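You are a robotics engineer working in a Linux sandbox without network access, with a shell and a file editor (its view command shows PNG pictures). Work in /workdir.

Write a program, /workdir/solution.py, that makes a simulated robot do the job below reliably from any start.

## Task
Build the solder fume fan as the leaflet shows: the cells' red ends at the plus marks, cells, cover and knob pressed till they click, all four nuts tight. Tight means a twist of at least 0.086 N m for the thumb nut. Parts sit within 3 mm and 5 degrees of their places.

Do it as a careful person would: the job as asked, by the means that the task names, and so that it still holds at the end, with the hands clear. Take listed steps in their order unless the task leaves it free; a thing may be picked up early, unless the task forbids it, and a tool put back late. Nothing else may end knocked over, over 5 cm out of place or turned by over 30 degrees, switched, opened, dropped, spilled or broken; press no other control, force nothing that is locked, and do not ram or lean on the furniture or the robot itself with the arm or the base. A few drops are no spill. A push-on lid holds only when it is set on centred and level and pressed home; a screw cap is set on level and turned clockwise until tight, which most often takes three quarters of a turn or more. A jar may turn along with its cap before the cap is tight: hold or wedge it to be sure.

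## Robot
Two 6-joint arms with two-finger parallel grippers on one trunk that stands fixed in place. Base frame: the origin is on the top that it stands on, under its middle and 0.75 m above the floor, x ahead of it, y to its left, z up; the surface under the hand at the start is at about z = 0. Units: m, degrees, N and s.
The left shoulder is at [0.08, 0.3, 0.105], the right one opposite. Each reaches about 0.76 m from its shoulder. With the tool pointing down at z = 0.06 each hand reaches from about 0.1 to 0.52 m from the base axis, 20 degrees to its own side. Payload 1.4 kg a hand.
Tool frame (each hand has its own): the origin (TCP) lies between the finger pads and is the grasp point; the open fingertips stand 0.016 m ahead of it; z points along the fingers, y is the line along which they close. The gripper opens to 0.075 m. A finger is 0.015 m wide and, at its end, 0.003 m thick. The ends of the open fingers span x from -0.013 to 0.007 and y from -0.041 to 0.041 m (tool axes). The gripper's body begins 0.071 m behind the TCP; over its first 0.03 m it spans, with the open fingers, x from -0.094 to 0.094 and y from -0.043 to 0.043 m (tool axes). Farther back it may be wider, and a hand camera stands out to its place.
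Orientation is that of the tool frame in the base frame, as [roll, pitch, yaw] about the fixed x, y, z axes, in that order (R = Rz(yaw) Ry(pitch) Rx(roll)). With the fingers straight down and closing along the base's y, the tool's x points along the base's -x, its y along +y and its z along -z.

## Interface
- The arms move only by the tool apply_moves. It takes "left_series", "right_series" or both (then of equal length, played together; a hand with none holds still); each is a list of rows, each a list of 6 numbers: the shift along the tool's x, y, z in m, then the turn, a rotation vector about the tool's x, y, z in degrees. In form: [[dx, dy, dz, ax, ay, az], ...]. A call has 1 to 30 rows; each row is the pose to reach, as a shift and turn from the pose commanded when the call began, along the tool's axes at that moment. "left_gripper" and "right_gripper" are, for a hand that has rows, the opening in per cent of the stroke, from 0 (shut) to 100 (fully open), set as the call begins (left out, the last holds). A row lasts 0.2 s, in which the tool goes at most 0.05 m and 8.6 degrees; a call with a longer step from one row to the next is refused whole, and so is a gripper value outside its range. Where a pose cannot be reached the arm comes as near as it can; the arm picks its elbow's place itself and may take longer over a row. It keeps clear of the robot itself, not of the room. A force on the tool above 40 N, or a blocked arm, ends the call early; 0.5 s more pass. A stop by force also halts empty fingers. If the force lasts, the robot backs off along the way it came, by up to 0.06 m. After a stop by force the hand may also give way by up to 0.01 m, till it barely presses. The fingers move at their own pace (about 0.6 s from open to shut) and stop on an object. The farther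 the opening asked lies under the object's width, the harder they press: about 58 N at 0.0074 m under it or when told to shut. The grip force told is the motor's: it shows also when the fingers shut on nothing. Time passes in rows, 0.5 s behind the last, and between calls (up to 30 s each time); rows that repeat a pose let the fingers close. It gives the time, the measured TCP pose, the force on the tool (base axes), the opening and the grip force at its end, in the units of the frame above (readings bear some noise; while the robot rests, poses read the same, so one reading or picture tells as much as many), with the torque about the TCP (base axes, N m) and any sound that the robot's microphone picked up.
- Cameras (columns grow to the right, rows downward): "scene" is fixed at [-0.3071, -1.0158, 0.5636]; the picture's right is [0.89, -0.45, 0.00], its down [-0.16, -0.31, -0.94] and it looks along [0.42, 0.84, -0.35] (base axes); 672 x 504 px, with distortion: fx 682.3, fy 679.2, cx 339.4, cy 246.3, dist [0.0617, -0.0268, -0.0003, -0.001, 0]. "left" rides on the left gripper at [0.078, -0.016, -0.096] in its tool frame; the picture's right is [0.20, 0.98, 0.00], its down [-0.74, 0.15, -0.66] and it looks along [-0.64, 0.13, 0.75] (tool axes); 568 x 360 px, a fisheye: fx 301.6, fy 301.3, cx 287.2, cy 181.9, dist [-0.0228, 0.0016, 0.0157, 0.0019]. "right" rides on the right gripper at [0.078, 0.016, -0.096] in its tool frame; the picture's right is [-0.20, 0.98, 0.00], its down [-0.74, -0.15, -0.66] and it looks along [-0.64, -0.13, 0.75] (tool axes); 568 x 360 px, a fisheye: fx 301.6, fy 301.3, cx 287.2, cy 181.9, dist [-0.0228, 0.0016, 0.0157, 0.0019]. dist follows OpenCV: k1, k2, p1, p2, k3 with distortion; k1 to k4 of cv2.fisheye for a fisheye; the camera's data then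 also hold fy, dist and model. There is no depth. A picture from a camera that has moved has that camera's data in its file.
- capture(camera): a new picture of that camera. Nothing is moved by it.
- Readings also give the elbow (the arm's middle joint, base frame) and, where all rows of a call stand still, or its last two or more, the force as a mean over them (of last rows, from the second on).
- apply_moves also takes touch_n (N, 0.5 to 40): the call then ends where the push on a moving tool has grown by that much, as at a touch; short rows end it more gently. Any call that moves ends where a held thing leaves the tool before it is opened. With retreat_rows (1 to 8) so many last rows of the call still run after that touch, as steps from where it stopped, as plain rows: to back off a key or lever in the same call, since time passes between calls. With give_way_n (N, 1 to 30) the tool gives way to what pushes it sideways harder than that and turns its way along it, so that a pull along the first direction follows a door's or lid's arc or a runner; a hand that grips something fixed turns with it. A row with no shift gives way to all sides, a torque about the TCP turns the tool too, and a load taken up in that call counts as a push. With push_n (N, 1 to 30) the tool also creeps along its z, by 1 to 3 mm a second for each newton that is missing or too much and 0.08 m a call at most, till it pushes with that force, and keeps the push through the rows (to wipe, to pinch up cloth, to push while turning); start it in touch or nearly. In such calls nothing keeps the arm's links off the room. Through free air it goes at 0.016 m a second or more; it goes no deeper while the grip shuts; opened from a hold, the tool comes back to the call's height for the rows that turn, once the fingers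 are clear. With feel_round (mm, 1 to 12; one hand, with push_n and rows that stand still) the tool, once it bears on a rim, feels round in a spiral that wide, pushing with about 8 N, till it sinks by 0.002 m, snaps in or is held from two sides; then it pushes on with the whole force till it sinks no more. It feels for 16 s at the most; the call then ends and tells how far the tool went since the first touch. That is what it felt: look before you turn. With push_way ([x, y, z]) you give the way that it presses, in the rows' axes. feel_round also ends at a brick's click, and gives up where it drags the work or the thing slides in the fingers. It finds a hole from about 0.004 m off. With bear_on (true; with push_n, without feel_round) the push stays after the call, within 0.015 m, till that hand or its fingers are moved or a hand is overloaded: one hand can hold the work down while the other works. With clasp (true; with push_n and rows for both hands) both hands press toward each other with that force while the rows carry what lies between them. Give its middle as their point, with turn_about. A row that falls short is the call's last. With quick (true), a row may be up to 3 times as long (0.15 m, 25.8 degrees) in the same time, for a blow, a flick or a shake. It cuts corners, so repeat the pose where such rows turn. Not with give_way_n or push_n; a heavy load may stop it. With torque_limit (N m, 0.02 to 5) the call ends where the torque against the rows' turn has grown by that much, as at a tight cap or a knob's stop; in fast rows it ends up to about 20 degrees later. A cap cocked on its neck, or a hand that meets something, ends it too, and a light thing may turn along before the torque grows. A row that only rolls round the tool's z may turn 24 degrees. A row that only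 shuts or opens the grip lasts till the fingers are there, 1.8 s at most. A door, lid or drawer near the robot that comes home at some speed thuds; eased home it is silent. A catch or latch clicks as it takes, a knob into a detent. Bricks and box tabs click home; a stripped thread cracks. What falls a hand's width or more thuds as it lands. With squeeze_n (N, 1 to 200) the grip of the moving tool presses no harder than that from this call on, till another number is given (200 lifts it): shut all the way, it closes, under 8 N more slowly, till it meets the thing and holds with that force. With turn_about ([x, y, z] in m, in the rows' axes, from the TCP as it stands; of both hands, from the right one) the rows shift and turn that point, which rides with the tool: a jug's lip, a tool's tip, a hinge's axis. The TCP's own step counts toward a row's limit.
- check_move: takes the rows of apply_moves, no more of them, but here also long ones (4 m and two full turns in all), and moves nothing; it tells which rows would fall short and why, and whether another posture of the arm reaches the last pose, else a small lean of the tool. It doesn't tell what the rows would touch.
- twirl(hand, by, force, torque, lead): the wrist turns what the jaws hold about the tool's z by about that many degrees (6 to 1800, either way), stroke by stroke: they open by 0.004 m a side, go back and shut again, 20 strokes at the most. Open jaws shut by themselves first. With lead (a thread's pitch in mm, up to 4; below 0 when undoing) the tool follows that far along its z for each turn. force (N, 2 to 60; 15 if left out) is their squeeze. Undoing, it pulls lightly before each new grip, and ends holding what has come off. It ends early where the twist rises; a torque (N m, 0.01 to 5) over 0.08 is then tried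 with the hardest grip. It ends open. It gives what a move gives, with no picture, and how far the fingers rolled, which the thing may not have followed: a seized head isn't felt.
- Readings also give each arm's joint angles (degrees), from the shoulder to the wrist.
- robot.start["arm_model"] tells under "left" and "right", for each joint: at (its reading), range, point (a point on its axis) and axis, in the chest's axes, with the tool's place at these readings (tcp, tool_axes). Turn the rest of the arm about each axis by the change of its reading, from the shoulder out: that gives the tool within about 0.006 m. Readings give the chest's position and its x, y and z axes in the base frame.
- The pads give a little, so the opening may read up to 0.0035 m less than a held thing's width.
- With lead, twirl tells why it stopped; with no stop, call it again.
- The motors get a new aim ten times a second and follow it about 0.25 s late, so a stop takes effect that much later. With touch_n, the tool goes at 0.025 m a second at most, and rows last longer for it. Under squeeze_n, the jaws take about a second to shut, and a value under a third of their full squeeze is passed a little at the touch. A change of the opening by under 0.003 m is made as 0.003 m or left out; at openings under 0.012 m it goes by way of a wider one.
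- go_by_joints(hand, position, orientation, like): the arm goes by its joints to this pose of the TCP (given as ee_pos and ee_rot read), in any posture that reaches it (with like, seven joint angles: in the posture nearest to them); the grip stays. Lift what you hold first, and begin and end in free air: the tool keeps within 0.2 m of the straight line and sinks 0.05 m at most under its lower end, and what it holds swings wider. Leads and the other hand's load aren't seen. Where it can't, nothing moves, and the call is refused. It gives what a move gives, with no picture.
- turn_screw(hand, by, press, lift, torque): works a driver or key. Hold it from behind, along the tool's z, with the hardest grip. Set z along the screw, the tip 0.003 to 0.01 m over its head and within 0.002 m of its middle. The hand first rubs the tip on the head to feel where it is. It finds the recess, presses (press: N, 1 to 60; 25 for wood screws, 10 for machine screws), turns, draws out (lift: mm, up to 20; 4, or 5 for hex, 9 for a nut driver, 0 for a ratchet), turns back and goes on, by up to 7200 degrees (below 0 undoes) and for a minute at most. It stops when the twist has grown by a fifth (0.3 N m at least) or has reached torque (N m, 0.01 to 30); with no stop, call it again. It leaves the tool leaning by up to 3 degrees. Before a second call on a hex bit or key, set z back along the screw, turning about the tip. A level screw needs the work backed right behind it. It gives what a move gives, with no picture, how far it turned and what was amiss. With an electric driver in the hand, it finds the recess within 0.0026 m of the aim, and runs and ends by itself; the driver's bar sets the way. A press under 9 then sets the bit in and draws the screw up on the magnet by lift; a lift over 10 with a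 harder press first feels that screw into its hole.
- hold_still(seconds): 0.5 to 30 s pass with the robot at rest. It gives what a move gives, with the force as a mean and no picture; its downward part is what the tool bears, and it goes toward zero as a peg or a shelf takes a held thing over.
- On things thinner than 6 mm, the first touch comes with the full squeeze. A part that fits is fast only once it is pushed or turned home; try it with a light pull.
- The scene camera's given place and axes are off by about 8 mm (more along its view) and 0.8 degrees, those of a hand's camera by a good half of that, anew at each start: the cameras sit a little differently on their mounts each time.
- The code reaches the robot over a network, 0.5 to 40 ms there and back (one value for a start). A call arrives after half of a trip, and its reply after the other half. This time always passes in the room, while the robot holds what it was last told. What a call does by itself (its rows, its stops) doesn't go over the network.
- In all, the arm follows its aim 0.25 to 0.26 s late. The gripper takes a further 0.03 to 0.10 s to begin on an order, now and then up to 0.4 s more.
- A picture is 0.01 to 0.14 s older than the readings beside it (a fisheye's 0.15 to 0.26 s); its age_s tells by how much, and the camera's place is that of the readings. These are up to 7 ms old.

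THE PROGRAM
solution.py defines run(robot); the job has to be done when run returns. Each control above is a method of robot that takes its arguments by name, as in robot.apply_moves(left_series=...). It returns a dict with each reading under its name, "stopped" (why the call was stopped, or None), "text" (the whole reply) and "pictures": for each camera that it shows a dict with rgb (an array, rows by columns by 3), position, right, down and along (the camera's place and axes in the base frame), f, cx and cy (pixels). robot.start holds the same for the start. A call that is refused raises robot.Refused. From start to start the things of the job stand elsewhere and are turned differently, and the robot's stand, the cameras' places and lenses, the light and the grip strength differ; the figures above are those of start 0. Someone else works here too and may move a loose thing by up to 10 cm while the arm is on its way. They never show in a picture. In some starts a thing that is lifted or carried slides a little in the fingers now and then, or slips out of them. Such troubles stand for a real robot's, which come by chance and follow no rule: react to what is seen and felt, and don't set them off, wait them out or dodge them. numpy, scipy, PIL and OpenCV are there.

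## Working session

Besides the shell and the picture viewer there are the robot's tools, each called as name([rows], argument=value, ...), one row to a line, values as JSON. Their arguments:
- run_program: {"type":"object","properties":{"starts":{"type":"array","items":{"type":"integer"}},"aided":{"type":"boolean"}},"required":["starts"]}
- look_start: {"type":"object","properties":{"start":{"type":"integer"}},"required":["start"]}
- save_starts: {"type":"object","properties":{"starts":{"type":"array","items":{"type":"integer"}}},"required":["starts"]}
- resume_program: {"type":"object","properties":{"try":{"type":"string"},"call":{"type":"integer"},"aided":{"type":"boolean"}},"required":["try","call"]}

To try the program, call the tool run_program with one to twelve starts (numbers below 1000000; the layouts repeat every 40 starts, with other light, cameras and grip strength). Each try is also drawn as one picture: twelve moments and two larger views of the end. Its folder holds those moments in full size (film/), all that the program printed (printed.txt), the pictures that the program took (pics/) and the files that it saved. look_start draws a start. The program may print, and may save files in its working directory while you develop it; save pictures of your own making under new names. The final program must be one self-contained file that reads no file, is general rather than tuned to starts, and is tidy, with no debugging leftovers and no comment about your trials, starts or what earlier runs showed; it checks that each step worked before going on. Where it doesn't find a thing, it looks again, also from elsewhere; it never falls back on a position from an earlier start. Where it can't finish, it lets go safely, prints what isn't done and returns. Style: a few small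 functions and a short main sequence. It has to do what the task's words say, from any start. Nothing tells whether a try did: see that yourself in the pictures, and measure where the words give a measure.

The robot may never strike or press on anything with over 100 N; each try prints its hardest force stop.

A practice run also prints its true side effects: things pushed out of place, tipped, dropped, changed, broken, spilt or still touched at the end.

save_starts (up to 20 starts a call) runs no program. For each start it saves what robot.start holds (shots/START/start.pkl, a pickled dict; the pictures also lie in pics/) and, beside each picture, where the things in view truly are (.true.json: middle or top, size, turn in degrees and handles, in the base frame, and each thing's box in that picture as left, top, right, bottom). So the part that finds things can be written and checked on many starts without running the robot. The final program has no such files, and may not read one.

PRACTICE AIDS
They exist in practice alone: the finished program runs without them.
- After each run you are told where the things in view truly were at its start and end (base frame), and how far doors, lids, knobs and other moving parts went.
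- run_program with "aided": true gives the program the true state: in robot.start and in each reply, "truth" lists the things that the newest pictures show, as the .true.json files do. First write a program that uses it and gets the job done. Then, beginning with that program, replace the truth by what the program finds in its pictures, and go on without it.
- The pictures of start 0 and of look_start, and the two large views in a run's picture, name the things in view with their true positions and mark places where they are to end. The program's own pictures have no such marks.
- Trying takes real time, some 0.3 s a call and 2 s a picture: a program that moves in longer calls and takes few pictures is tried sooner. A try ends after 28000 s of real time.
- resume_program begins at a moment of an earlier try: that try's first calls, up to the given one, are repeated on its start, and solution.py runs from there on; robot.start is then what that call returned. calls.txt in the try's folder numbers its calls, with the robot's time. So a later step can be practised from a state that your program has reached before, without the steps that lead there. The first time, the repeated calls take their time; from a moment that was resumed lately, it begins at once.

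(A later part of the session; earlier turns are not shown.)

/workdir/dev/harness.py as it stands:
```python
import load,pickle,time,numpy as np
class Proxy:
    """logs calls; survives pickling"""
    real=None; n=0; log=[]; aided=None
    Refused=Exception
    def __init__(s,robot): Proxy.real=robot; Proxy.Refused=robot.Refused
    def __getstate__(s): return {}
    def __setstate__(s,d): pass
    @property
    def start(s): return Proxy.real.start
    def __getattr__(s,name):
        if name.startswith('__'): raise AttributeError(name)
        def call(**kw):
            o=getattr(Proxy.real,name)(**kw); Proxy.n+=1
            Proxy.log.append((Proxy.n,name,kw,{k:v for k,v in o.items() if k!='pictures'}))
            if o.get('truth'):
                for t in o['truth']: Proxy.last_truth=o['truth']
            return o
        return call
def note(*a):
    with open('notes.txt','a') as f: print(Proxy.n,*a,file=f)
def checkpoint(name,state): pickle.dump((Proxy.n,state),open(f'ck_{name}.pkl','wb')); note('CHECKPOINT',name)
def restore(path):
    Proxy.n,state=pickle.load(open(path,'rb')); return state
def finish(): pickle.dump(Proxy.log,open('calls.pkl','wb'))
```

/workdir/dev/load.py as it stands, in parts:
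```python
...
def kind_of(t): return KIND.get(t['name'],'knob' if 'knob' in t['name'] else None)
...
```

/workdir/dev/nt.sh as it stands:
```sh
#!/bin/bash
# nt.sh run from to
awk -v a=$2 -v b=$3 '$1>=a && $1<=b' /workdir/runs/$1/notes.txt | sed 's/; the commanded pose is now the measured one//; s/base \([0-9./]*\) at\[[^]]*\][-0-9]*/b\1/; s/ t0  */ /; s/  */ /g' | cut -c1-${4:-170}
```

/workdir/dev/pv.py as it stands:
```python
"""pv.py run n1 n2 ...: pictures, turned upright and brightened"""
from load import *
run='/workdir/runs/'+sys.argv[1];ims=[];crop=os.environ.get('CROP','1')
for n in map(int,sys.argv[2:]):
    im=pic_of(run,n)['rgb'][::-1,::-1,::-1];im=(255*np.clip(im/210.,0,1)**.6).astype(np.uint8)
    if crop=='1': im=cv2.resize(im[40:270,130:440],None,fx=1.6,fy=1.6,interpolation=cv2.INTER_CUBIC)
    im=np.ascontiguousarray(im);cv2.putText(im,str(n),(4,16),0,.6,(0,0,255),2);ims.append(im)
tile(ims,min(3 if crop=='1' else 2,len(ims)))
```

run_program(starts=[12,13,14,15,16,3], aided=true)

```text
start 12: the program ran to its end; ended at 1299 s after 686 calls; force stops 0; side effects: none; picture: runs/030_start12/film.png
truly, at the start (base frame, m): fume fan base middle [0.25, 0.022, 0.037], turned -89.0 degrees; rubber spacer middle [0.125, 0.036, 0.005], turned 34.0 degrees; rubber spacer middle [0.139, -0.242, 0.005], turned 142.0 degrees; rubber spacer middle [0.124, -0.074, 0.005], turned 170.0 degrees; rubber spacer middle [0.163, 0.016, 0.005], turned -48.0 degrees; square fan middle [0.473, 0.045, 0.013], turned 54.0 degrees; filter frame middle [0.246, -0.178, 0.006], turned 103.0 degrees; carbon filter middle [0.471, -0.074, 0.005], turned 141.0 degrees; fan guard middle [0.353, 0.069, 0.016], turned -90.0 degrees; round cell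 middle [0.335, 0.167, 0.014], turned -90.0 degrees; round cell middle [0.373, 0.167, 0.014], turned 90.0 degrees; thumb nut middle [0.137, 0.151, 0.006], turned -145.0 degrees; thumb nut middle [0.188, 0.2, 0.006], turned -43.0 degrees; thumb nut middle [0.163, 0.089, 0.006], turned -59.0 degrees; thumb nut middle [0.237, 0.18, 0.006], turned -138.0 degrees; cell cover middle [0.354, -0.116, 0.012], turned -164.0 degrees
truly, at the end (base frame, m): fume fan base middle [0.251, 0.022, 0.037], turned -93.0 degrees; rubber spacer middle [0.231, -0.043, 0.02], turned 144.0 degrees; rubber spacer middle [0.281, -0.046, 0.02], turned 107.0 degrees; square fan middle [0.257, -0.02, 0.037], turned 87.0 degrees; filter frame middle [0.258, -0.02, 0.056], turned 177.0 degrees; carbon filter middle [0.258, -0.02, 0.057], turned 177.0 degrees; fan guard middle [0.257, -0.02, 0.064], turned -93.0 degrees; thumb nut middle [0.234, 0.006, 0.073], turned 150.0 degrees; thumb nut middle [0.231, -0.044, 0.073], turned -111.0 degrees; thumb nut middle [0.281, -0.046, 0.073], turned -139.0 degrees; thumb nut middle [0.283, 0.004, 0.073], turned 158.0 degrees; cell cover middle [0.262, 0.062, 0.028], turned -93.0 degrees; speed knob middle [0.217, 0.02, 0.026], turned 73.0 degrees; arcade stick case middle [0.277, 0.365, 0.042], turned -90.0 degrees; green t-shirt middle [0.326, -0.345, 0.024], its own corners (two of the hem, then the upper outer ends) [[0.319, -0.315, 0.001], [0.307, -0.337, 0.001], [0.35, -0.394, 0.001], [0.246, -0.328, 0.007]], the middle of its top edge [0.387, -0.344, 0.01], 23% lying open; yellow arcade button middle [0.409, 0.361, 0.016], turned 95.0 degrees
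686 The fume fan is built.

start 13: the program ran to its end; ended at 1298 s after 679 calls; force stops 0; side effects: none; picture: runs/030_start13/film.png
truly, at the start (base frame, m): fume fan base middle [0.23, -0.031, 0.037], turned -83.0 degrees; rubber spacer middle [0.184, -0.177, 0.005], turned -23.0 degrees; rubber spacer middle [0.13, 0.08, 0.005], turned 163.0 degrees; rubber spacer middle [0.104, -0.158, 0.005], turned 140.0 degrees; rubber spacer middle [0.373, -0.076, 0.005], turned 151.0 degrees; square fan middle [0.47, 0.06, 0.013], turned -81.0 degrees; filter frame middle [0.46, -0.028, 0.006], turned -7.0 degrees; carbon filter middle [0.184, 0.129, 0.005], turned 59.0 degrees; fan guard middle [0.369, 0.064, 0.016], turned -85.0 degrees; round cell middle [0.341, 0.16, 0.014], turned -85.0 degrees; round cell middle [0.379, 0.163, 0.014], turned 95.0 degrees; thumb nut middle [0.154, 0.197, 0.006], turned -14.0 degrees; thumb nut middle [0.117, -0.026, 0.006], turned 127.0 degrees; thumb nut middle [0.281, 0.192, 0.006], turned -86.0 degrees; thumb nut middle [0.285, 0.115, 0.006], turned -39.0 degrees; cell cover middle [0.373, -0.17, 0.012], turned -88.0 degrees
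truly, at the end (base frame, m): fume fan base middle [0.231, -0.03, 0.037], turned -83.0 degrees; rubber spacer middle [0.216, -0.049, 0.02], turned -75.0 degrees; rubber spacer middle [0.272, -0.093, 0.02], turned 113.0 degrees; rubber spacer middle [0.222, -0.098, 0.02], turned 80.0 degrees; square fan middle [0.244, -0.071, 0.037], turned -173.0 degrees; filter frame middle [0.244, -0.071, 0.056], turned 97.0 degrees; carbon filter middle [0.244, -0.07, 0.057], turned 7.0 degrees; fan guard middle [0.244, -0.071, 0.064], turned -83.0 degrees; thumb nut middle [0.222, -0.099, 0.073], turned -75.0 degrees; thumb nut middle [0.271, -0.093, 0.073], turned 60.0 degrees; thumb nut middle [0.216, -0.049, 0.073], turned -174.0 degrees; thumb nut middle [0.266, -0.043, 0.073], turned -93.0 degrees; cell cover middle [0.234, 0.011, 0.028], turned -83.0 degrees; speed knob middle [0.197, -0.038, 0.026], turned -94.0 degrees; arcade stick case middle [0.277, 0.365, 0.042], turned -90.0 degrees; green t-shirt middle [0.326, -0.345, 0.024], its own corners (two of the hem, then the upper outer ends) [[0.319, -0.315, 0.001], [0.307, -0.337, 0.001], [0.35, -0.394, 0.001], [0.246, -0.328, 0.007]], the middle of its top edge [0.387, -0.344, 0.01], 23% lying open
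679 The fume fan is built.

start 14: the program ran to its end; ended at 711 s after 397 calls; force stops 2, the hardest at 40 N; side effects: none; picture: runs/030_start14/film.png
truly, at the start (base frame, m): fume fan base middle [0.224, 0.019, 0.037], turned -88.0 degrees; rubber spacer middle [0.258, 0.133, 0.005], turned -139.0 degrees; rubber spacer middle [0.399, -0.019, 0.005], turned 125.0 degrees; rubber spacer middle [0.392, 0.039, 0.005], turned -56.0 degrees; rubber spacer middle [0.5, -0.042, 0.005], turned 87.0 degrees; square fan middle [0.47, 0.142, 0.013], turned -83.0 degrees; filter frame middle [0.463, -0.17, 0.006], turned 96.0 degrees; carbon filter middle [0.072, -0.074, 0.005], turned -62.0 degrees; fan guard middle [0.369, 0.115, 0.016], turned -95.0 degrees; round cell middle [0.315, 0.234, 0.009], turned -94.0 degrees; round cell middle [0.397, 0.211, 0.014], turned 85.0 degrees; thumb nut middle [0.174, 0.217, 0.006], turned -91.0 degrees; thumb nut middle [0.139, 0.066, 0.006], turned 56.0 degrees; thumb nut middle [0.268, 0.252, 0.006], turned -87.0 degrees; thumb nut middle [0.19, 0.172, 0.006], turned -166.0 degrees; cell cover middle [0.381, -0.105, 0.012], turned -92.0 degrees
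truly, at the end (base frame, m): fume fan base middle [0.224, 0.019, 0.037], turned -88.0 degrees; rubber spacer middle [0.208, 0.001, 0.021], turned 173.0 degrees; rubber spacer middle [0.26, -0.047, 0.021], turned 85.0 degrees; rubber spacer middle [0.258, 0.003, 0.021], turned -79.0 degrees; rubber spacer middle [0.494, -0.046, 0.006], turned 104.0 degrees; square fan middle [0.47, 0.142, 0.013], turned -83.0 degrees; filter frame middle [0.463, -0.17, 0.006], turned 96.0 degrees; carbon filter middle [0.072, -0.074, 0.005], turned -62.0 degrees; fan guard middle [0.369, 0.115, 0.016], turned -95.0 degrees; thumb nut middle [0.174, 0.217, 0.006], turned -91.0 degrees; thumb nut middle [0.139, 0.066, 0.006], turned 56.0 degrees; thumb nut middle [0.268, 0.252, 0.006], turned -87.0 degrees; thumb nut middle [0.19, 0.172, 0.006], turned -166.0 degrees; cell cover middle [0.231, 0.059, 0.028], turned -87.0 degrees; speed knob middle [0.191, 0.013, 0.026], turned 78.0 degrees; arcade stick case middle [0.277, 0.415, 0.042], turned -90.0 degrees
115 Setback: the knob is not where it should be.
216 Setback: the fingers did not get hold of the spacer.
244 Setback: a pose is out of reach.
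246 Setback: the right hand was stopped (stopped in row 4 (right hand): the force on the tool passed its limit at 40 N (the readings are from after the stop); the commanded pose is now the measured one).
247 Setback: the right hand was stopped (stopped in row 2 (right hand): the force on the tool passed its limit at 40 N (the readings are from after the stop); the commanded pose is now the measured one).
250 Setback: the spacer is not where it should be.
307 Setback: no spacer was found.
329 Setback: the fingers did not get down round the spacer.
337 Setback: the spacer is not where it should be.
396 Setback: no spacer was found.
396 Giving up: the spacer could not be fitted.
397 Not done: spacer, fan, frame, filter, guard, nut, nut, nut, nut.

start 15: the program ran to its end; ended at 585 s after 315 calls; force stops 0; side effects: none; picture: runs/030_start15/film.png
truly, at the start (base frame, m): fume fan base middle [0.255, -0.088, 0.037], turned -99.0 degrees; rubber spacer middle [0.127, -0.289, 0.005], turned -78.0 degrees; rubber spacer middle [0.275, -0.248, 0.005], turned -52.0 degrees; rubber spacer middle [0.165, -0.178, 0.005], turned -88.0 degrees; rubber spacer middle [0.148, 0.005, 0.005], turned -78.0 degrees; square fan middle [0.464, 0.043, 0.013], turned -91.0 degrees; filter frame middle [0.468, -0.111, 0.006], turned 173.0 degrees; carbon filter middle [0.371, -0.119, 0.005], turned -128.0 degrees; fan guard middle [0.371, 0.018, 0.016], turned -95.0 degrees; round cell middle [0.289, 0.123, 0.009], turned -82.0 degrees; round cell middle [0.398, 0.114, 0.014], turned 85.0 degrees; thumb nut middle [0.141, 0.058, 0.006], turned -118.0 degrees; thumb nut middle [0.151, 0.138, 0.006], turned -29.0 degrees; thumb nut middle [0.221, 0.138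, 0.006], turned -93.0 degrees; thumb nut middle [0.268, 0.101, 0.006], turned -65.0 degrees; cell cover middle [0.461, -0.234, 0.012], turned 11.0 degrees
truly, at the end (base frame, m): fume fan base middle [0.255, -0.088, 0.037], turned -100.0 degrees; rubber spacer middle [0.127, -0.289, 0.005], turned -78.0 degrees; rubber spacer middle [0.284, -0.11, 0.021], turned -75.0 degrees; rubber spacer middle [0.236, -0.102, 0.021], turned 131.0 degrees; rubber spacer middle [0.276, -0.159, 0.021], turned -148.0 degrees; square fan middle [0.464, 0.043, 0.013], turned -91.0 degrees; filter frame middle [0.468, -0.111, 0.006], turned 173.0 degrees; carbon filter middle [0.371, -0.119, 0.005], turned -128.0 degrees; fan guard middle [0.371, 0.018, 0.016], turned -94.0 degrees; round cell middle [0.284, -0.052, 0.027], turned -99.0 degrees; round cell middle [0.254, -0.047, 0.028], turned -100.0 degrees; thumb nut middle [0.141, 0.058, 0.006], turned -118.0 degrees; thumb nut middle [0.151, 0.138, 0.006], turned -29.0 degrees; thumb nut middle [0.221, 0.138, 0.006], turned -93.0 degrees; thumb nut middle [0.268, 0.101, 0.006], turned -65.0 degrees; cell cover middle [0.269, -0.05, 0.028], turned 81.0 degrees
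243 Setback: no way leads to a pose.
246 Setback: no way leads to a pose.
249 Setback: no way leads to a pose.
252 Setback: no way leads to a pose.
255 Setback: no way leads to a pose.
258 Setback: no way leads to a pose.
261 Setback: no way leads to a pose.
264 Setback: no way leads to a pose.
267 Setback: no way leads to a pose.
270 Setback: no way leads to a pose.
273 Setback: no way leads to a pose.
276 Setback: no way leads to a pose.
279 Setback: no way leads to a pose.
282 Setback: no way leads to a pose.
285 Setback: no way leads to a pose.
288 Setback: no way leads to a pose.
291 Setback: no way leads to a pose.
294 Setback: no way leads to a pose.
297 Setback: no way leads to a pose.
300 Setback: no way leads to a pose.
304 Setback: no way leads to a pose.
308 Setback: no way leads to a pose.
311 Setback: no way leads to a pose.
314 Setback: no way leads to a pose.
314 Giving up: the spacer could not be fitted.
315 Not done: spacer, fan, frame, filter, guard, nut, nut, nut, nut.

start 16: the program ran to its end; ended at 1054 s after 698 calls; force stops 0; side effects: none; picture: runs/030_start16/film.png
truly, at the start (base frame, m): fume fan base middle [0.253, -0.023, 0.037], turned -91.0 degrees; rubber spacer middle [0.188, 0.118, 0.005], turned 164.0 degrees; rubber spacer middle [0.146, -0.002, 0.005], turned 156.0 degrees; rubber spacer middle [0.409, -0.18, 0.005], turned -156.0 degrees; rubber spacer middle [0.108, -0.162, 0.005], turned -54.0 degrees; square fan middle [0.473, 0.017, 0.013], turned -50.0 degrees; filter frame middle [0.333, -0.165, 0.006], turned 167.0 degrees; carbon filter middle [0.143, -0.087, 0.005], turned 13.0 degrees; fan guard middle [0.377, 0.022, 0.016], turned -85.0 degrees; round cell middle [0.321, 0.159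, 0.009], turned 90.0 degrees; round cell middle [0.387, 0.121, 0.014], turned 95.0 degrees; thumb nut middle [0.107, 0.175, 0.006], turned 51.0 degrees; thumb nut middle [0.183, 0.16, 0.006], turned -69.0 degrees; thumb nut middle [0.224, 0.149, 0.006], turned 137.0 degrees; thumb nut middle [0.279, 0.107, 0.006], turned -12.0 degrees; cell cover middle [0.438, -0.107, 0.012], turned -46.0 degrees
truly, at the end (base frame, m): fume fan base middle [0.253, -0.023, 0.037], turned -91.0 degrees; rubber spacer middle [0.285, -0.041, 0.021], turned 117.0 degrees; rubber spacer middle [0.285, -0.09, 0.021], turned -22.0 degrees; rubber spacer middle [0.236, -0.04, 0.021], turned 157.0 degrees; rubber spacer middle [0.234, -0.09, 0.021], turned -14.0 degrees; square fan middle [0.26, -0.065, 0.038], turned -91.0 degrees; filter frame middle [0.261, -0.065, 0.056], turned -91.0 degrees; carbon filter middle [0.261, -0.066, 0.057], turned -1.0 degrees; fan guard middle [0.376, 0.022, 0.016], turned -84.0 degrees; thumb nut middle [0.107, 0.175, 0.006], turned 51.0 degrees; thumb nut middle [0.183, 0.16, 0.006], turned -69.0 degrees; thumb nut middle [0.224, 0.149, 0.006], turned 137.0 degrees; thumb nut middle [0.279, 0.107, 0.006], turned -12.0 degrees; cell cover middle [0.262, 0.017, 0.028], turned 89.0 degrees; speed knob middle [0.219, -0.027, 0.026], turned -169.0 degrees; arcade stick case middle [0.277, 0.365, 0.042], turned -90.0 degrees
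72 Setback: the cell needs another grip.
223 Setback: the spacer did not go in.
285 Setback: the spacer did not go in.
406 Setback: the fan is not where it should be.
547 Setback: the filter did not go in.
579 Setback: the filter is not on its seat.
595 Setback: the fingers did not get down round the filter.
604 Setback: the fingers did not get hold of the filter.
616 Setback: the fingers did not get hold of the filter.
630 Setback: the fingers did not get hold of the filter.
638 Setback: the fingers did not get hold of the filter.
654 Setback: the fingers did not get hold of the filter.
662 Setback: the fingers did not get hold of the filter.
678 Setback: the fingers did not get hold of the filter.
686 Setback: the fingers did not get hold of the filter.
696 Setback: the fingers did not get hold of the filter.
696 Giving up: the filter could not be fitted.
698 Not done: filter, guard, nut, nut, nut, nut.

start 3: the program ran to its end; ended at 944 s after 512 calls; force stops 0; side effects: tee green was pushed out of place; picture: runs/030_start3/film.png
truly, at the start (base frame, m): fume fan base middle [0.251, -0.008, 0.037], turned -94.0 degrees; rubber spacer middle [0.374, -0.25, 0.005], turned -174.0 degrees; rubber spacer middle [0.454, -0.167, 0.005], turned 37.0 degrees; rubber spacer middle [0.15, 0.024, 0.005], turned 106.0 degrees; rubber spacer middle [0.378, -0.09, 0.005], turned -16.0 degrees; square fan middle [0.467, 0.094, 0.013], turned -78.0 degrees; filter frame middle [0.469, -0.017, 0.006], turned -86.0 degrees; carbon filter middle [0.152, -0.033, 0.005], turned -3.0 degrees; fan guard middle [0.373, 0.04, 0.016], turned -87.0 degrees; round cell middle [0.349, 0.136, 0.014], turned -87.0 degrees; round cell middle [0.387, 0.138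, 0.014], turned 93.0 degrees; thumb nut middle [0.251, 0.207, 0.006], turned 124.0 degrees; thumb nut middle [0.094, 0.044, 0.006], turned 108.0 degrees; thumb nut middle [0.226, 0.103, 0.006], turned -85.0 degrees; thumb nut middle [0.169, 0.149, 0.006], turned -143.0 degrees; cell cover middle [0.294, -0.173, 0.012], turned -86.0 degrees
truly, at the end (base frame, m): fume fan base middle [0.251, -0.008, 0.037], turned -94.0 degrees; rubber spacer middle [0.314, 0.006, 0.006], turned -151.0 degrees; rubber spacer middle [0.233, -0.023, 0.021], turned -83.0 degrees; rubber spacer middle [0.279, -0.076, 0.021], turned 35.0 degrees; rubber spacer middle [0.283, -0.027, 0.021], turned -115.0 degrees; square fan middle [0.467, 0.094, 0.013], turned -78.0 degrees; filter frame middle [0.469, -0.017, 0.006], turned -86.0 degrees; carbon filter middle [0.152, -0.033, 0.005], turned -3.0 degrees; fan guard middle [0.373, 0.04, 0.016], turned -87.0 degrees; thumb nut middle [0.251, 0.207, 0.006], turned 124.0 degrees; thumb nut middle [0.094, 0.044, 0.006], turned 108.0 degrees; thumb nut middle [0.226, 0.103, 0.006], turned -85.0 degrees; thumb nut middle [0.169, 0.149, 0.006], turned -143.0 degrees; cell cover middle [0.262, 0.032, 0.028], turned -94.0 degrees; speed knob middle [0.217, -0.009, 0.026], turned -35.0 degrees; arcade stick case middle [0.277, 0.365, 0.042], turned -90.0 degrees
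282 Setback: the spacer is not where it should be.
288 Setback: the spacer is not where it should be.
305 Setback: the spacer needs another grip.
314 Setback: the spacer is not where it should be.
383 Setback: no spacer was found.
427 Setback: the spacer is not where it should be.
444 Setback: the spacer is not where it should be.
510 Setback: no spacer was found.
510 Giving up: the spacer could not be fitted.
512 Not done: spacer, fan, frame, filter, guard, nut, nut, nut, nut.
```

```bash
cd /workdir; (cd dev; nohup python rp.py 030_start14 030_start3 030_start16 030_start15 > ../tmp/rp.log 2>&1 &) ; dev/nt.sh 030_start14 207 256 150; echo ....; dev/nt.sh 030_start14 307 340 150; echo =====;  dev/nt.sh 030_start3 262 318 150;  echo ....; dev/nt.sh 030_start3 412 446 150
```

```text
208 approach l f0.90 spacer 0.96/50 at[243.5 130.3 0.1]-1 
210 approach l f0.82 spacer 0.88/51 at[243.6 130.4 0.1]-1 
212 approach l f0.82 spacer 0.96/51 at[243.6 130.4 0.1]-1 lastmiss[0.2 1.5 1.4|0.0 -0.0 -0.0]
214 approach l f0.83 spacer 0.94/51 at[243.6 130.4 0.1]-1 lastmiss[0.6 1.1 1.5|0.0 -0.0 -0.0]
216 t348 grip 9.2 -> 8.4 50N
216 t348 !! Setback: the fingers did not get hold of the spacer. @try_step,mount,pick
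217 t349 grip 16.4 -> 16.4 0N
217 t349 choose left at[243.6 130.4 0.1]-1 lean 0 head -1 ideal 4.6
220 approach l f0.90 spacer 0.97/45 at[243.5 131.8 0.1]-1 
222 approach l f0.91 spacer 0.98/49 at[243.4 131.9 0.1]-0 
224 approach l f0.83 spacer 0.92/50 at[243.5 131.8 0.1]0 
225 t361 grip 9.2 -> 10.9 10N
226 pick l f0.70 spacer 0.86/31 in[-0.2 0.0 -0.1|0.0 -0.4 0.0] 
230 enter l f0.83 spacer 0.47/30 in[-0.2 -0.0 -0.1|0.0 -0.1 0.0] b0.00/0 
232 enter l f0.70 spacer 0.00/0 in[-0.2 -0.0 -0.1|0.0 -0.1 0.0] b0.87/327 
233 t372 move 50.0 h 50.7 [-0.3, -0.3, 0.5] gap 11.9
234 t374 move 32.0 h 33.1 [0.0, -0.9, 1.0] gap 11.9
235 t376 move 14.0 h 16.8 [-0.2, 0.0, 0.1] gap 11.9
236 t378 move -4.0 h -0.4 [0.0, 0.4, 2.0] gap 11.9
237 t379 move -2.4 h -0.4 [-0.5, 1.3, 1.0] gap 11.9
238 t381 grip 17.8 -> 17.8 0N
240 finish l f0.74 b0.87/384 spacer 0.90/35 on[ 17.1 -17.4 15.7] y45 t0.2 
240 STEP 7 spacer cpu 69 rss 293
240 choose right at[485.3 -46.4 0.1]2 lean 10 head 77 ideal 0.8
244 approach r f0.66 spacer 0.64/47 at[498.1 -34.1 0.1]1 
244 !! Setback: a pose is out of reach. @try_step,mount,pick,approach,glide
244 choose right at[498.1 -34.1 0.1]1 lean -10 head 136 ideal 0.8
246 t399 !! Setback: the right hand was stopped (stopped in row 4 (right hand): the force on the tool passed its limit at 40 N (the readings are from 
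246 t399 choose left at[498.1 -34.1 0.1]1 lean 20 head -59 ideal 0.8
247 t402 !! Setback: the right hand was stopped (stopped in row 2 (right hand): the force on the tool passed its limit at 40 N (the readings are from 
247 t402 choose right at[498.1 -34.1 0.1]1 lean 20 head 1 ideal 0.8
250 approach r f0.86 spacer 0.00/0 at[498.1 -34.1 0.1]1 LOST 
250 !! Setback: the spacer is not where it should be. @try_step,mount,pick,approach,require
250 find spacer
254 inspect [498. -34. 0.] False
....
307 !! Setback: no spacer was found. @try_step
307 find spacer
309 inspect [499. -34. 0.] False
314 inspect [452. -30. 0.] True
314 found spacer at[485.6 -46.1 0. ]-0
314 choose right at[485.6 -46.1 0. ]-0 lean 0 head 120 ideal 0.8
317 approach r f0.87 spacer 0.97/47 at[485.9 -45.6 0. ]0 
319 approach r f0.81 spacer 0.94/51 at[486. -45.6 0. ]-1 
321 approach r f0.73 spacer 0.96/51 at[485.6 -45.8 0. ]-1 
323 approach r f0.72 spacer 0.89/44 at[485.3 -46. 0.1]-2 lastmiss[5.2 2.8 1.0|0.0 -0.0 -0.0]
325 approach r f0.75 spacer 0.98/51 at[484.7 -46.3 0.1]-2 lastmiss[-4.5 -3.9 0.5|-0.0 0.0 -0.0]
327 approach r f0.71 spacer 0.85/52 at[482.7 -46.2 0.1]-2 lastmiss[4.2 2.4 0.9|0.0 -0.0 -0.0]
329 approach r f0.74 spacer 0.97/51 at[480.2 -48.5 0.1]-2 lastmiss[-2.5 -1.5 0.4|-0.0 -0.0 -0.0]
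329 !! Setback: the fingers did not get down round the spacer. @try_step,mount,pick,approach
329 choose right at[480.2 -48.5 0.1]-2 lean 0 head -77 ideal 0.8
330 t567 heard None F [-10.6 -7.9 -9. ]
333 approach r f0.96 spacer 0.96/48 at[478.5 -50.1 0.1]-1 
335 approach r f0.79 spacer 0.94/45 at[478.9 -50.6 0.1]-1 
337 approach r f0.65 spacer 0.00/0 at[479. -50.6 0.2]-1 LOST 
337 !! Setback: the spacer is not where it should be. @try_step,mount,pick,approach,require
337 find spacer
340 inspect [479. -51. 0.] False
=====
269 inspect [290. -98. 0.] False
273 inspect [420. 300. 0.] False
279 inspect [ 378. -252. 0.] True
279 found spacer at[ 377.5 -251.6 0. ]0
279 choose right at[ 377.5 -251.6 0. ]0 lean 0 head -15 ideal 0.9
282 approach r f0.93 spacer 0.00/0 at[ 377.5 -251.6 0. ]0 LOST 
282 !! Setback: the spacer is not where it should be. @try_step,mount,pick,approach,require
282 find spacer
285 inspect [ 378. -252. 0.] True
285 found spacer at[ 377.6 -252. 0. ]0
285 choose right at[ 377.6 -252. 0. ]0 lean 0 head 30 ideal 0.9
288 approach r f1.00 spacer 0.00/0 at[ 377.6 -252. 0. ]0 LOST 
288 !! Setback: the spacer is not where it should be. @try_step,mount,pick,approach,require
288 find spacer
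291 inspect [ 378. -252. 0.] True
291 found spacer at[ 377.5 -252. 0. ]0
291 choose right at[ 377.5 -252. 0. ]0 lean 0 head -60 ideal 0.9
294 approach r f0.85 spacer 0.85/46 at[ 377.5 -252. 0. ]0 
296 approach r f0.79 spacer 0.87/50 at[ 377.7 -251.8 0. ]1 
298 approach r f0.81 spacer 0.96/51 at[ 377.9 -251.7 0. ]1 
300 approach r f0.83 spacer 0.96/51 at[ 377.7 -251.4 0. ]1 lastmiss[0.1 0.5 -2.8|-0.0 0.0 0.0]
302 approach r f0.83 spacer 0.96/51 at[ 377.7 -251.1 0. ]1 lastmiss[0.1 0.3 -2.6|-0.0 0.0 0.0]
303 t496 grip 9.2 -> 11.2 15N
304 pick r f0.30 spacer 0.00/0 in[0.0 0.0 0.0|0.0 0.0 0.0] LOST 
305 t498 !! Setback: the spacer needs another grip. @try_step,mount,__init__
305 t498 aside spacer
308 put_aside r f0.90 spacer 0.00/0 in[0.0 0.0 0.0|0.0 0.0 0.0] LOST 
310 t511 grip 17.8 -> 17.7 0N
311 t513 choose right at[329.2 -42. 0. ]46 lean 0 head 31 ideal 0.9
314 approach r f0.85 spacer 0.00/0 at[329.2 -42. 0. ]46 LOST 
314 !! Setback: the spacer is not where it should be. @try_step,mount,pick,approach,require
314 find spacer
317 inspect [329. -42. 0.] False
....
414 inspect [ 284. -102. 0.] False
424 inspect [434. 362. 0.] True
424 found spacer at[415.1 315.7 -0. ]0
424 choose left at[415.1 315.7 -0. ]0 lean 10 head 60 ideal 0.9
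427 approach l f0.80 spacer 0.00/0 at[415.1 315.7 -0. ]0 LOST 
427 !! Setback: the spacer is not where it should be. @try_step,mount,pick,approach,require
427 find spacer
430 inspect [415. 316. -0.] False
435 inspect [434. 314. 0.] False
440 inspect [318. 4. 0.] True
440 found spacer at[318.2 3.9 -0. ]-0
440 choose right at[318.2 3.9 -0. ]-0 lean 0 head -0 ideal 0.9
444 approach r f0.85 spacer 0.43/46 at[318.2 3.9 -0. ]-0 LOST 
444 !! Setback: the spacer is not where it should be. @try_step,mount,pick,approach,require
444 find spacer
```

```bash
cd /workdir/dev; CROP=0 python pv.py 030_start14 244 250 323 333 335 337; cp ../tmp/a.png ../tmp/b.png; CROP=0 python pv.py 030_start3 282 302 304 308 314 444; python - <<'E'
from load import *
import harness
for r in (14,3):
    log=pickle.load(open('/workdir/runs/030_start%d/calls.pkl'%r,'rb'));last=None
    for n,name,kw,rep in log:
        tr=[(t['centre'],t['tilt']) for t in rep.get('truth') or [] if kind_of(t)=='spacer' and t['centre'][0]>.3 and not(r==14 and t['centre'][0]<.45)]
        if n>238 and tr and tr!=last: print(r,n,tr)
        last=tr or last
n,b,steps=pickle.load(open('/workdir/runs/030_start14/ck_7.pkl','rb'));print(b.far,b.base.T[:3,3],b.trunk.T[:3,3])
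for arm in b.arms:
    t=arm.tool;print(n,arm.side,b.belief.x[t.errors][:6],(b.belief.x[t.foot.block]*[1e3,1e3,1e3,57,57,57]))
log=pickle.load(open('/workdir/runs/030_start14/calls.pkl','rb'))
for n,name,kw,rep in log[240:250]+log[318:338]:
    if name=='apply_moves' and 'right_series' in kw: print(n,rep['right_ee_pos'],rep['right_ee_rot'],rep['right_joint angles'],rep['right_ft_force'])
E
```

```text
14 320 [([0.499, -0.042, 0.005], 0)]
14 322 [([0.499, -0.043, 0.005], 0)]
14 326 [([0.495, -0.045, 0.005], 0)]
14 330 [([0.493, -0.047, 0.005], 0)]
14 336 [([0.496, -0.045, 0.006], 90)]
14 338 [([0.494, -0.046, 0.006], 90)]
3 303 [([0.321, -0.262, 0.006], 11)]
3 307 [([0.311, -0.037, 0.029], 14)]
3 309 [([0.306, -0.039, 0.006], 15)]
3 310 [([0.309, -0.034, 0.006], 14)]
3 311 [([0.314, 0.006, 0.006], 90)]
0.4922314571040096 [0.21 0.02 0.  ] [-0.02 -0.   -0.  ]
240 left [-0.45  0.05 -0.1   3.81 -1.04 -0.81] [ 3.9   1.87 -2.92  0.03  0.09  0.  ]
240 right [-0.17  0.51 -0.53  5.26 -0.47  2.04] [ 5.8  -0.24 -6.13 -0.32 -0.53 -0.  ]
243 [0.4981, -0.0303, 0.0567] [-176.6, 15.4, -103.7] [32.2, 57.4, 0.0, 34.2, 74.9, 81.8, -42.6] [-8.7, -4.9, -3.1]
245 [0.5123, -0.0245, 0.1479] [-166.9, 24.1, -100.7] [32.0, 50.0, 0.0, 29.2, 74.7, 82.0, -42.6] [8.4, 5.9, 0.5]
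246 [0.5354, -0.0116, 0.1252] [-162.5, 23.3, -95.0] [32.5, 54.0, 0.0, 28.1, 69.8, 83.3, -47.1] [-21.9, -13.6, -14.4]
247 [0.5325, -0.014, 0.0911] [-166.1, 20.8, -96.4] [32.5, 56.1, 0.0, 30.8, 69.1, 83.3, -47.1] [5.9, 3.2, -2.2]
248 [0.5316, -0.0162, 0.1533] [-160.5, 24.3, -94.3] [32.5, 51.4, 0.0, 26.9, 71.5, 83.6, -47.3] [0.8, 1.4, -0.2]
249 [0.508, -0.0153, 0.0716] [174.2, 24.8, 177.4] [32.8, 48.0, 0.0, 49.7, 58.4, 99.1, 32.1] [9.7, 6.7, 2.3]
320 [0.4912, -0.0315, 0.0234] [-176.5, 2.5, -62.1] [36.2, 58.6, 0.0, 40.0, 77.5, 88.1, -81.6] [3.5, 2.9, 2.3]
322 [0.501, -0.0249, 0.025] [-174.2, 2.9, -63.0] [36.1, 60.0, 0.0, 37.1, 76.7, 88.0, -80.6] [-6.0, -4.1, -2.0]
324 [0.4916, -0.0315, 0.0235] [-176.2, 2.6, -63.3] [36.2, 58.7, 0.0, 39.9, 77.3, 88.1, -80.4] [6.3, 4.2, 2.2]
326 [0.4964, -0.0269, 0.0241] [-175.1, 2.8, -63.6] [36.2, 59.7, 0.0, 37.9, 77.1, 88.1, -80.0] [9.7, 6.0, 1.7]
328 [0.4879, -0.0324, 0.0237] [-176.4, 2.5, -63.7] [36.3, 57.5, 0.0, 42.0, 76.5, 88.1, -79.8] [10.7, 7.9, 2.4]
330 [0.514, -0.0166, 0.1544] [-158.1, 5.0, -63.0] [36.3, 48.3, 0.0, 32.2, 77.0, 88.9, -79.6] [-10.6, -7.9, -9.0]
331 [0.5053, -0.0321, 0.0981] [170.9, -3.8, 101.8] [25.9, 49.2, 0.0, 42.1, 79.0, 88.5, 104.5] [9.8, 3.9, 1.8]
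332 [0.4907, -0.0375, 0.0628] [176.7, -2.2, 101.7] [26.1, 51.0, 0.0, 45.9, 79.3, 88.7, 104.5] [-0.3, 0.1, -0.3]
334 [0.4857, -0.0411, 0.0357] [177.0, -2.0, 102.0] [26.0, 49.0, 0.0, 55.8, 71.8, 88.8, 104.1] [-4.4, -1.6, -1.3]
336 [0.49, -0.0399, 0.0276] [176.0, -2.3, 101.9] [25.9, 49.1, 0.0, 57.6, 68.9, 88.7, 104.1] [1.6, -0.4, 0.2]
338 [0.5056, -0.035, 0.1509] [165.0, -5.2, 102.4] [25.5, 43.7, 0.0, 41.0, 79.5, 88.5, 104.1] [-7.4, -4.7, -6.3]
```

View /workdir/tmp/b.png

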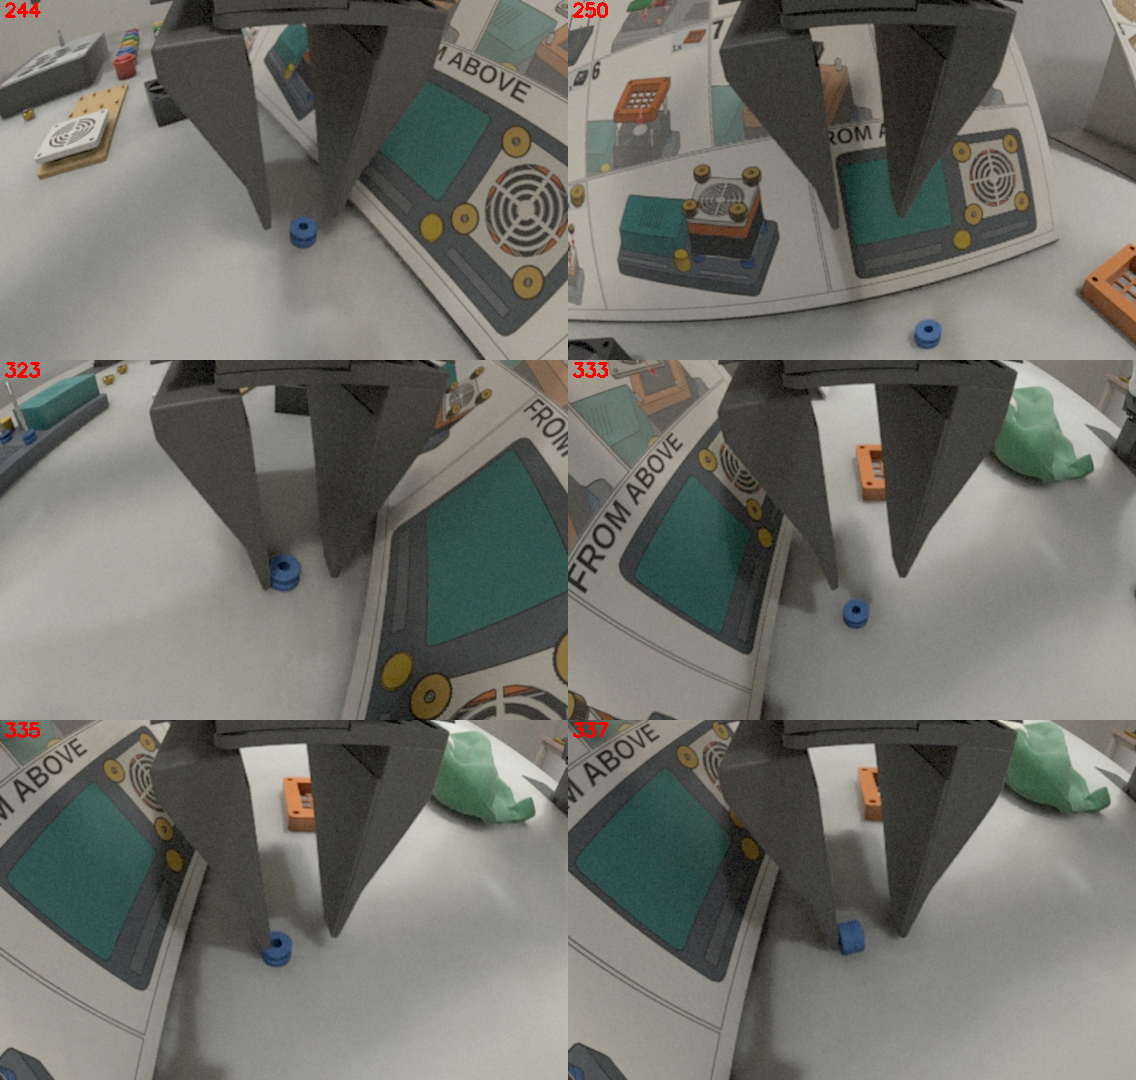

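View /workdir/tmp/a.png

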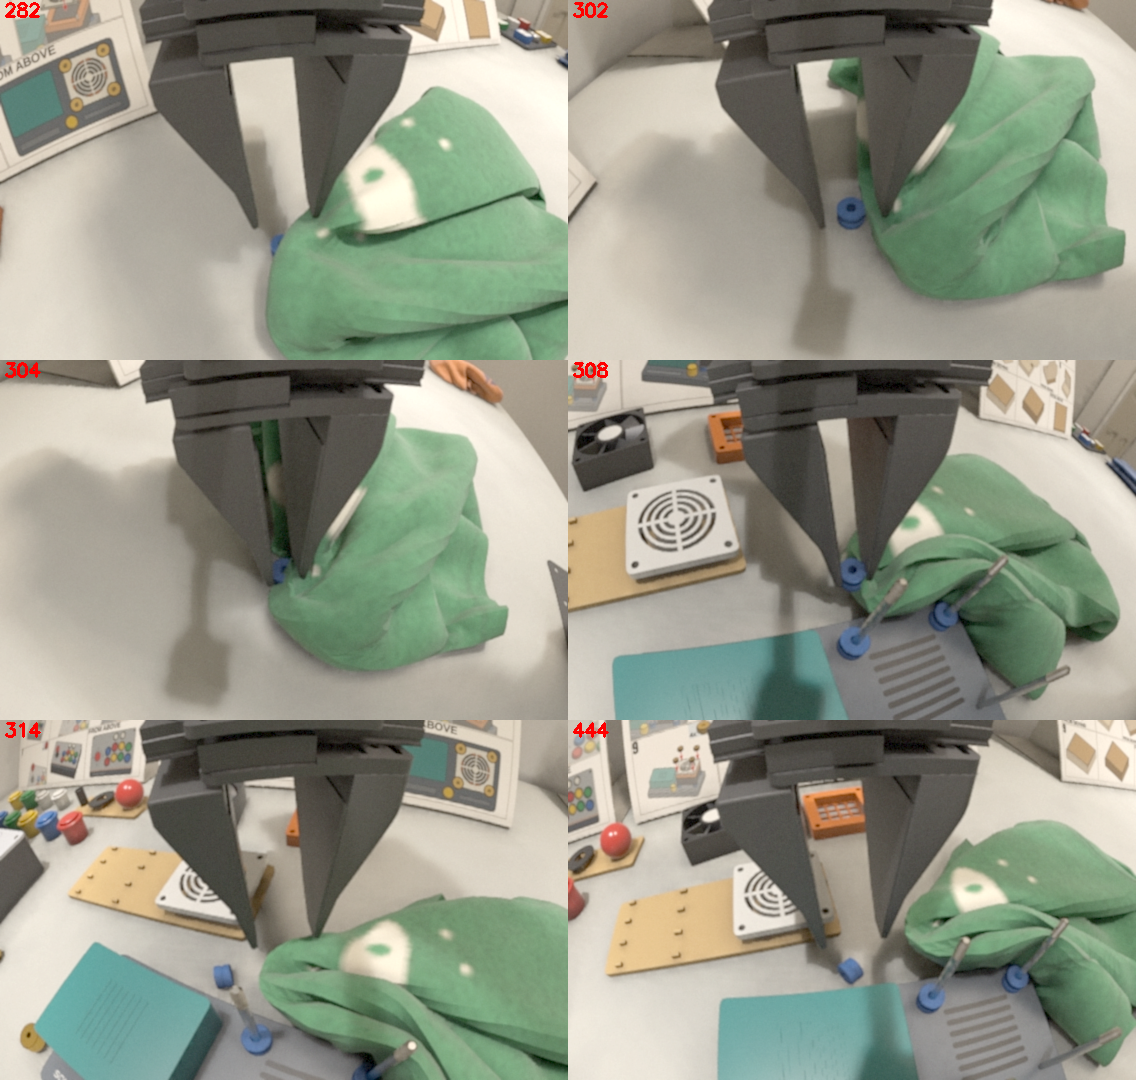

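```bash
cd /workdir && wc -l src/* && cat src/e_arm.py
```

```text
  152 src/a_geom.py
  146 src/b_shapes.py
  130 src/c_view.py
  208 src/d_belief.py
  129 src/e_arm.py
   88 src/f_find.py
  246 src/g_bench.py
  121 src/h_plan.py
  377 src/i_job.py
 1597 total
# ---------------------------------------------------------------- moving an arm

TRAVEL_HEIGHT = 0.135
ROW_SHIFT, ROW_TURN = 0.035, 7.5
STIFFNESS = np.array([80, 80, 80, 9, 9, 9])  # of the joints, N m per radian


def read_pose(reply, side):
    return pose(reply[side + '_ee_pos'], Rotation.from_euler('xyz', reply[side + '_ee_rot'], degrees=True).as_matrix())


def eased_steps(length):
    """Shares of a way that is so many full rows long, with a soft start and end."""
    n = int(np.ceil(length + 2 * min(1, length + 0.01)))
    speed = np.minimum(np.minimum(np.arange(n) + 1, n - np.arange(n)), 3)
    shares = np.cumsum(speed) / speed.sum()
    return shares if speed.max() / speed.sum() * length <= 1.05 else eased_steps(length + 0.5)


def rows_apart(A, B, shift=ROW_SHIFT):
    twist = twist_between(A, B)
    return max(np.linalg.norm(twist[:3]) / shift, np.degrees(np.linalg.norm(twist[3:])) / ROW_TURN)


class Arm:
    """Moves a hand to true poses."""

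    def __init__(self, robot, side, belief):
        self.robot, self.side, self.sign = robot, side, 1 if side == 'left' else -1
        self.pillar = pose((0.06, 0.3 * self.sign, 0.105))
        mount = Rotation.from_euler('xyz', (-41.04, 0, 90 - 11.7 * self.sign), degrees=True).as_matrix()
        self.tool = Tool(belief, self.pillar[:3, 3], pose((0.0782, -0.0163 * self.sign, -0.0958), mount))
        self.sounds, self.parked = '', False
        self.take_readings(robot.start)
        self.aim = self.tool.q

    def take_readings(self, reply):
        q = arm_angles(inverse(self.pillar) @ read_pose(reply, self.side))
        self.tool.arrive(q, np.clip(self.tool.play + (q[0] - self.tool.q[0]) / 0.12, -1, 1), reply[self.side + '_finger_gap'])
        self.squeeze = reply[self.side + '_grasp_force']
        self.sounds += str(reply.get('heard') or '')

    def send(self, aims, gap=None, **options):
        """Plays one set of joint aims a row. Tells whether a torque limit ended it."""
        self.parked = False
        if gap is not None:
            options[self.side + '_gripper'] = float(np.clip(gap / 0.075 * 100, 0, 100))
        for first in range(0, len(aims), 30):
            start, rows, rolled = inverse(arm_chain(self.aim)[-1]), [], np.zeros(3)
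            for aim in aims[first:first + 30]:
                twist = twist_between(np.eye(4), start @ arm_chain(aim)[-1])
                if twist[3:] @ rolled < -2:
                    twist[3:] *= 1 - 2 * np.pi / np.linalg.norm(twist[3:])
                rolled = twist[3:]
                rows.append([*map(float, twist[:3]), *map(float, np.degrees(rolled))])
            try:
                reply = self.robot.apply_moves(**{self.side + '_series': rows}, **options)
            except self.robot.Refused as refusal:
                raise Setback(f'a move was refused ({refusal})') from None
            self.take_readings(reply)
            ended = reply['stopped'] or next((key for key in reply if 'reach' in key), None)
            self.aim = self.tool.q if ended else aim
            if ended and 'torque_limit' in options and 'torque' in ended:
                return True
            if ended:
                raise (Setback if reply['stopped'] else OutOfReach)(f'the {self.side} hand was stopped ({ended})')
        return False

    def eased(self, T):
        """T, or the nearest pose that the arm reaches by leaning the hand outward and sinking."""
        out = np.degrees(np.arctan2(*(T - self.pillar)[1::-1, 3]))
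        for k in range(40):
            E = pose(T[:3, 3] - max(k - 12, 0) * 3 * MM * UP, turn(2, out) @ turn(1, -2 * min(k, 12)) @ turn(2, -out) @ T[:3, :3])
            if joint_room(self.tool.angles_for(E)) > 1.5:
                return E
        raise OutOfReach('a pose is out of reach')

    def glide(self, *poses, shift=ROW_SHIFT, rest=2, **options):
        """Goes along straight lines through some poses."""
        path, start = [], self.tool.pose_at(self.aim)
        for T in poses:
            twist = twist_between(start, T)
            path += [self.tool.angles_for(nudged(start, twist * share)) for share in eased_steps(rows_apart(start, T, shift))]
            start = T
        if np.isnan(path).any():
            raise OutOfReach('a pose is out of reach')
        self.send(list(np.clip(path + path[-1:] * rest, LOWEST + 0.3, HIGHEST - 0.3)), **options)

    def swing(self, stations, **options):
        """Goes through joint space, by way of some sets of readings."""
        fine = joint_path([self.aim] + list(stations))
        poses = [arm_chain(q)[-1] for q in fine]
        way = np.cumsum([0] + [rows_apart(A, B) + 1e-6 for A, B in zip(poses, poses[1:])])
        path = list(np.array([np.interp(eased_steps(way[-1]) * way[-1], way, column) for column in fine.T]).T)
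        self.send(path + path[-1:] * 2, **options)

    def settle(self):
        """In free air: takes a lasting distance between hand and aim, as a stop leaves it, out of the aim."""
        if rows_apart(arm_chain(self.aim)[-1], arm_chain(self.tool.q)[-1], 0.015) > 0.17:
            self.aim = self.tool.q

    def aloft(self, T):
        return self.eased(raised(T, max(TRAVEL_HEIGHT - T[2, 3], 0)))

    def bear_down(self, T, point, force):
        """Aims so that the soft joints keep the pose T while the hand presses down on a point of its frame."""
        q = self.tool.angles_for(T)
        places, axes, tool = arm_chain(q)
        aim = q - np.degrees(force * np.cross(axes, act(tool, point) - places)[:, 2] / STIFFNESS)
        self.swing([np.clip(aim, LOWEST + 0.3, HIGHEST - 0.3)])

    def grip(self, gap, rows=4):
        """Moves the fingers. A soft part that rebounds from them ends a call early, so it is repeated."""
        aims = [self.aim] * rows
        for _ in range(3):
            with contextlib.suppress(Setback):
                return self.send(aims, gap)

    def clasps(self):
        return self.squeeze > 2 and self.tool.gap > 3 * MM

    def view(self):
        return View(self.robot.capture(camera=self.side)['pictures'][self.side], self.tool)


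def joint_path(corners):
    return np.concatenate([corners[:1]] + [np.linspace(a, b, 12)[1:] for a, b in zip(corners, corners[1:])])
```

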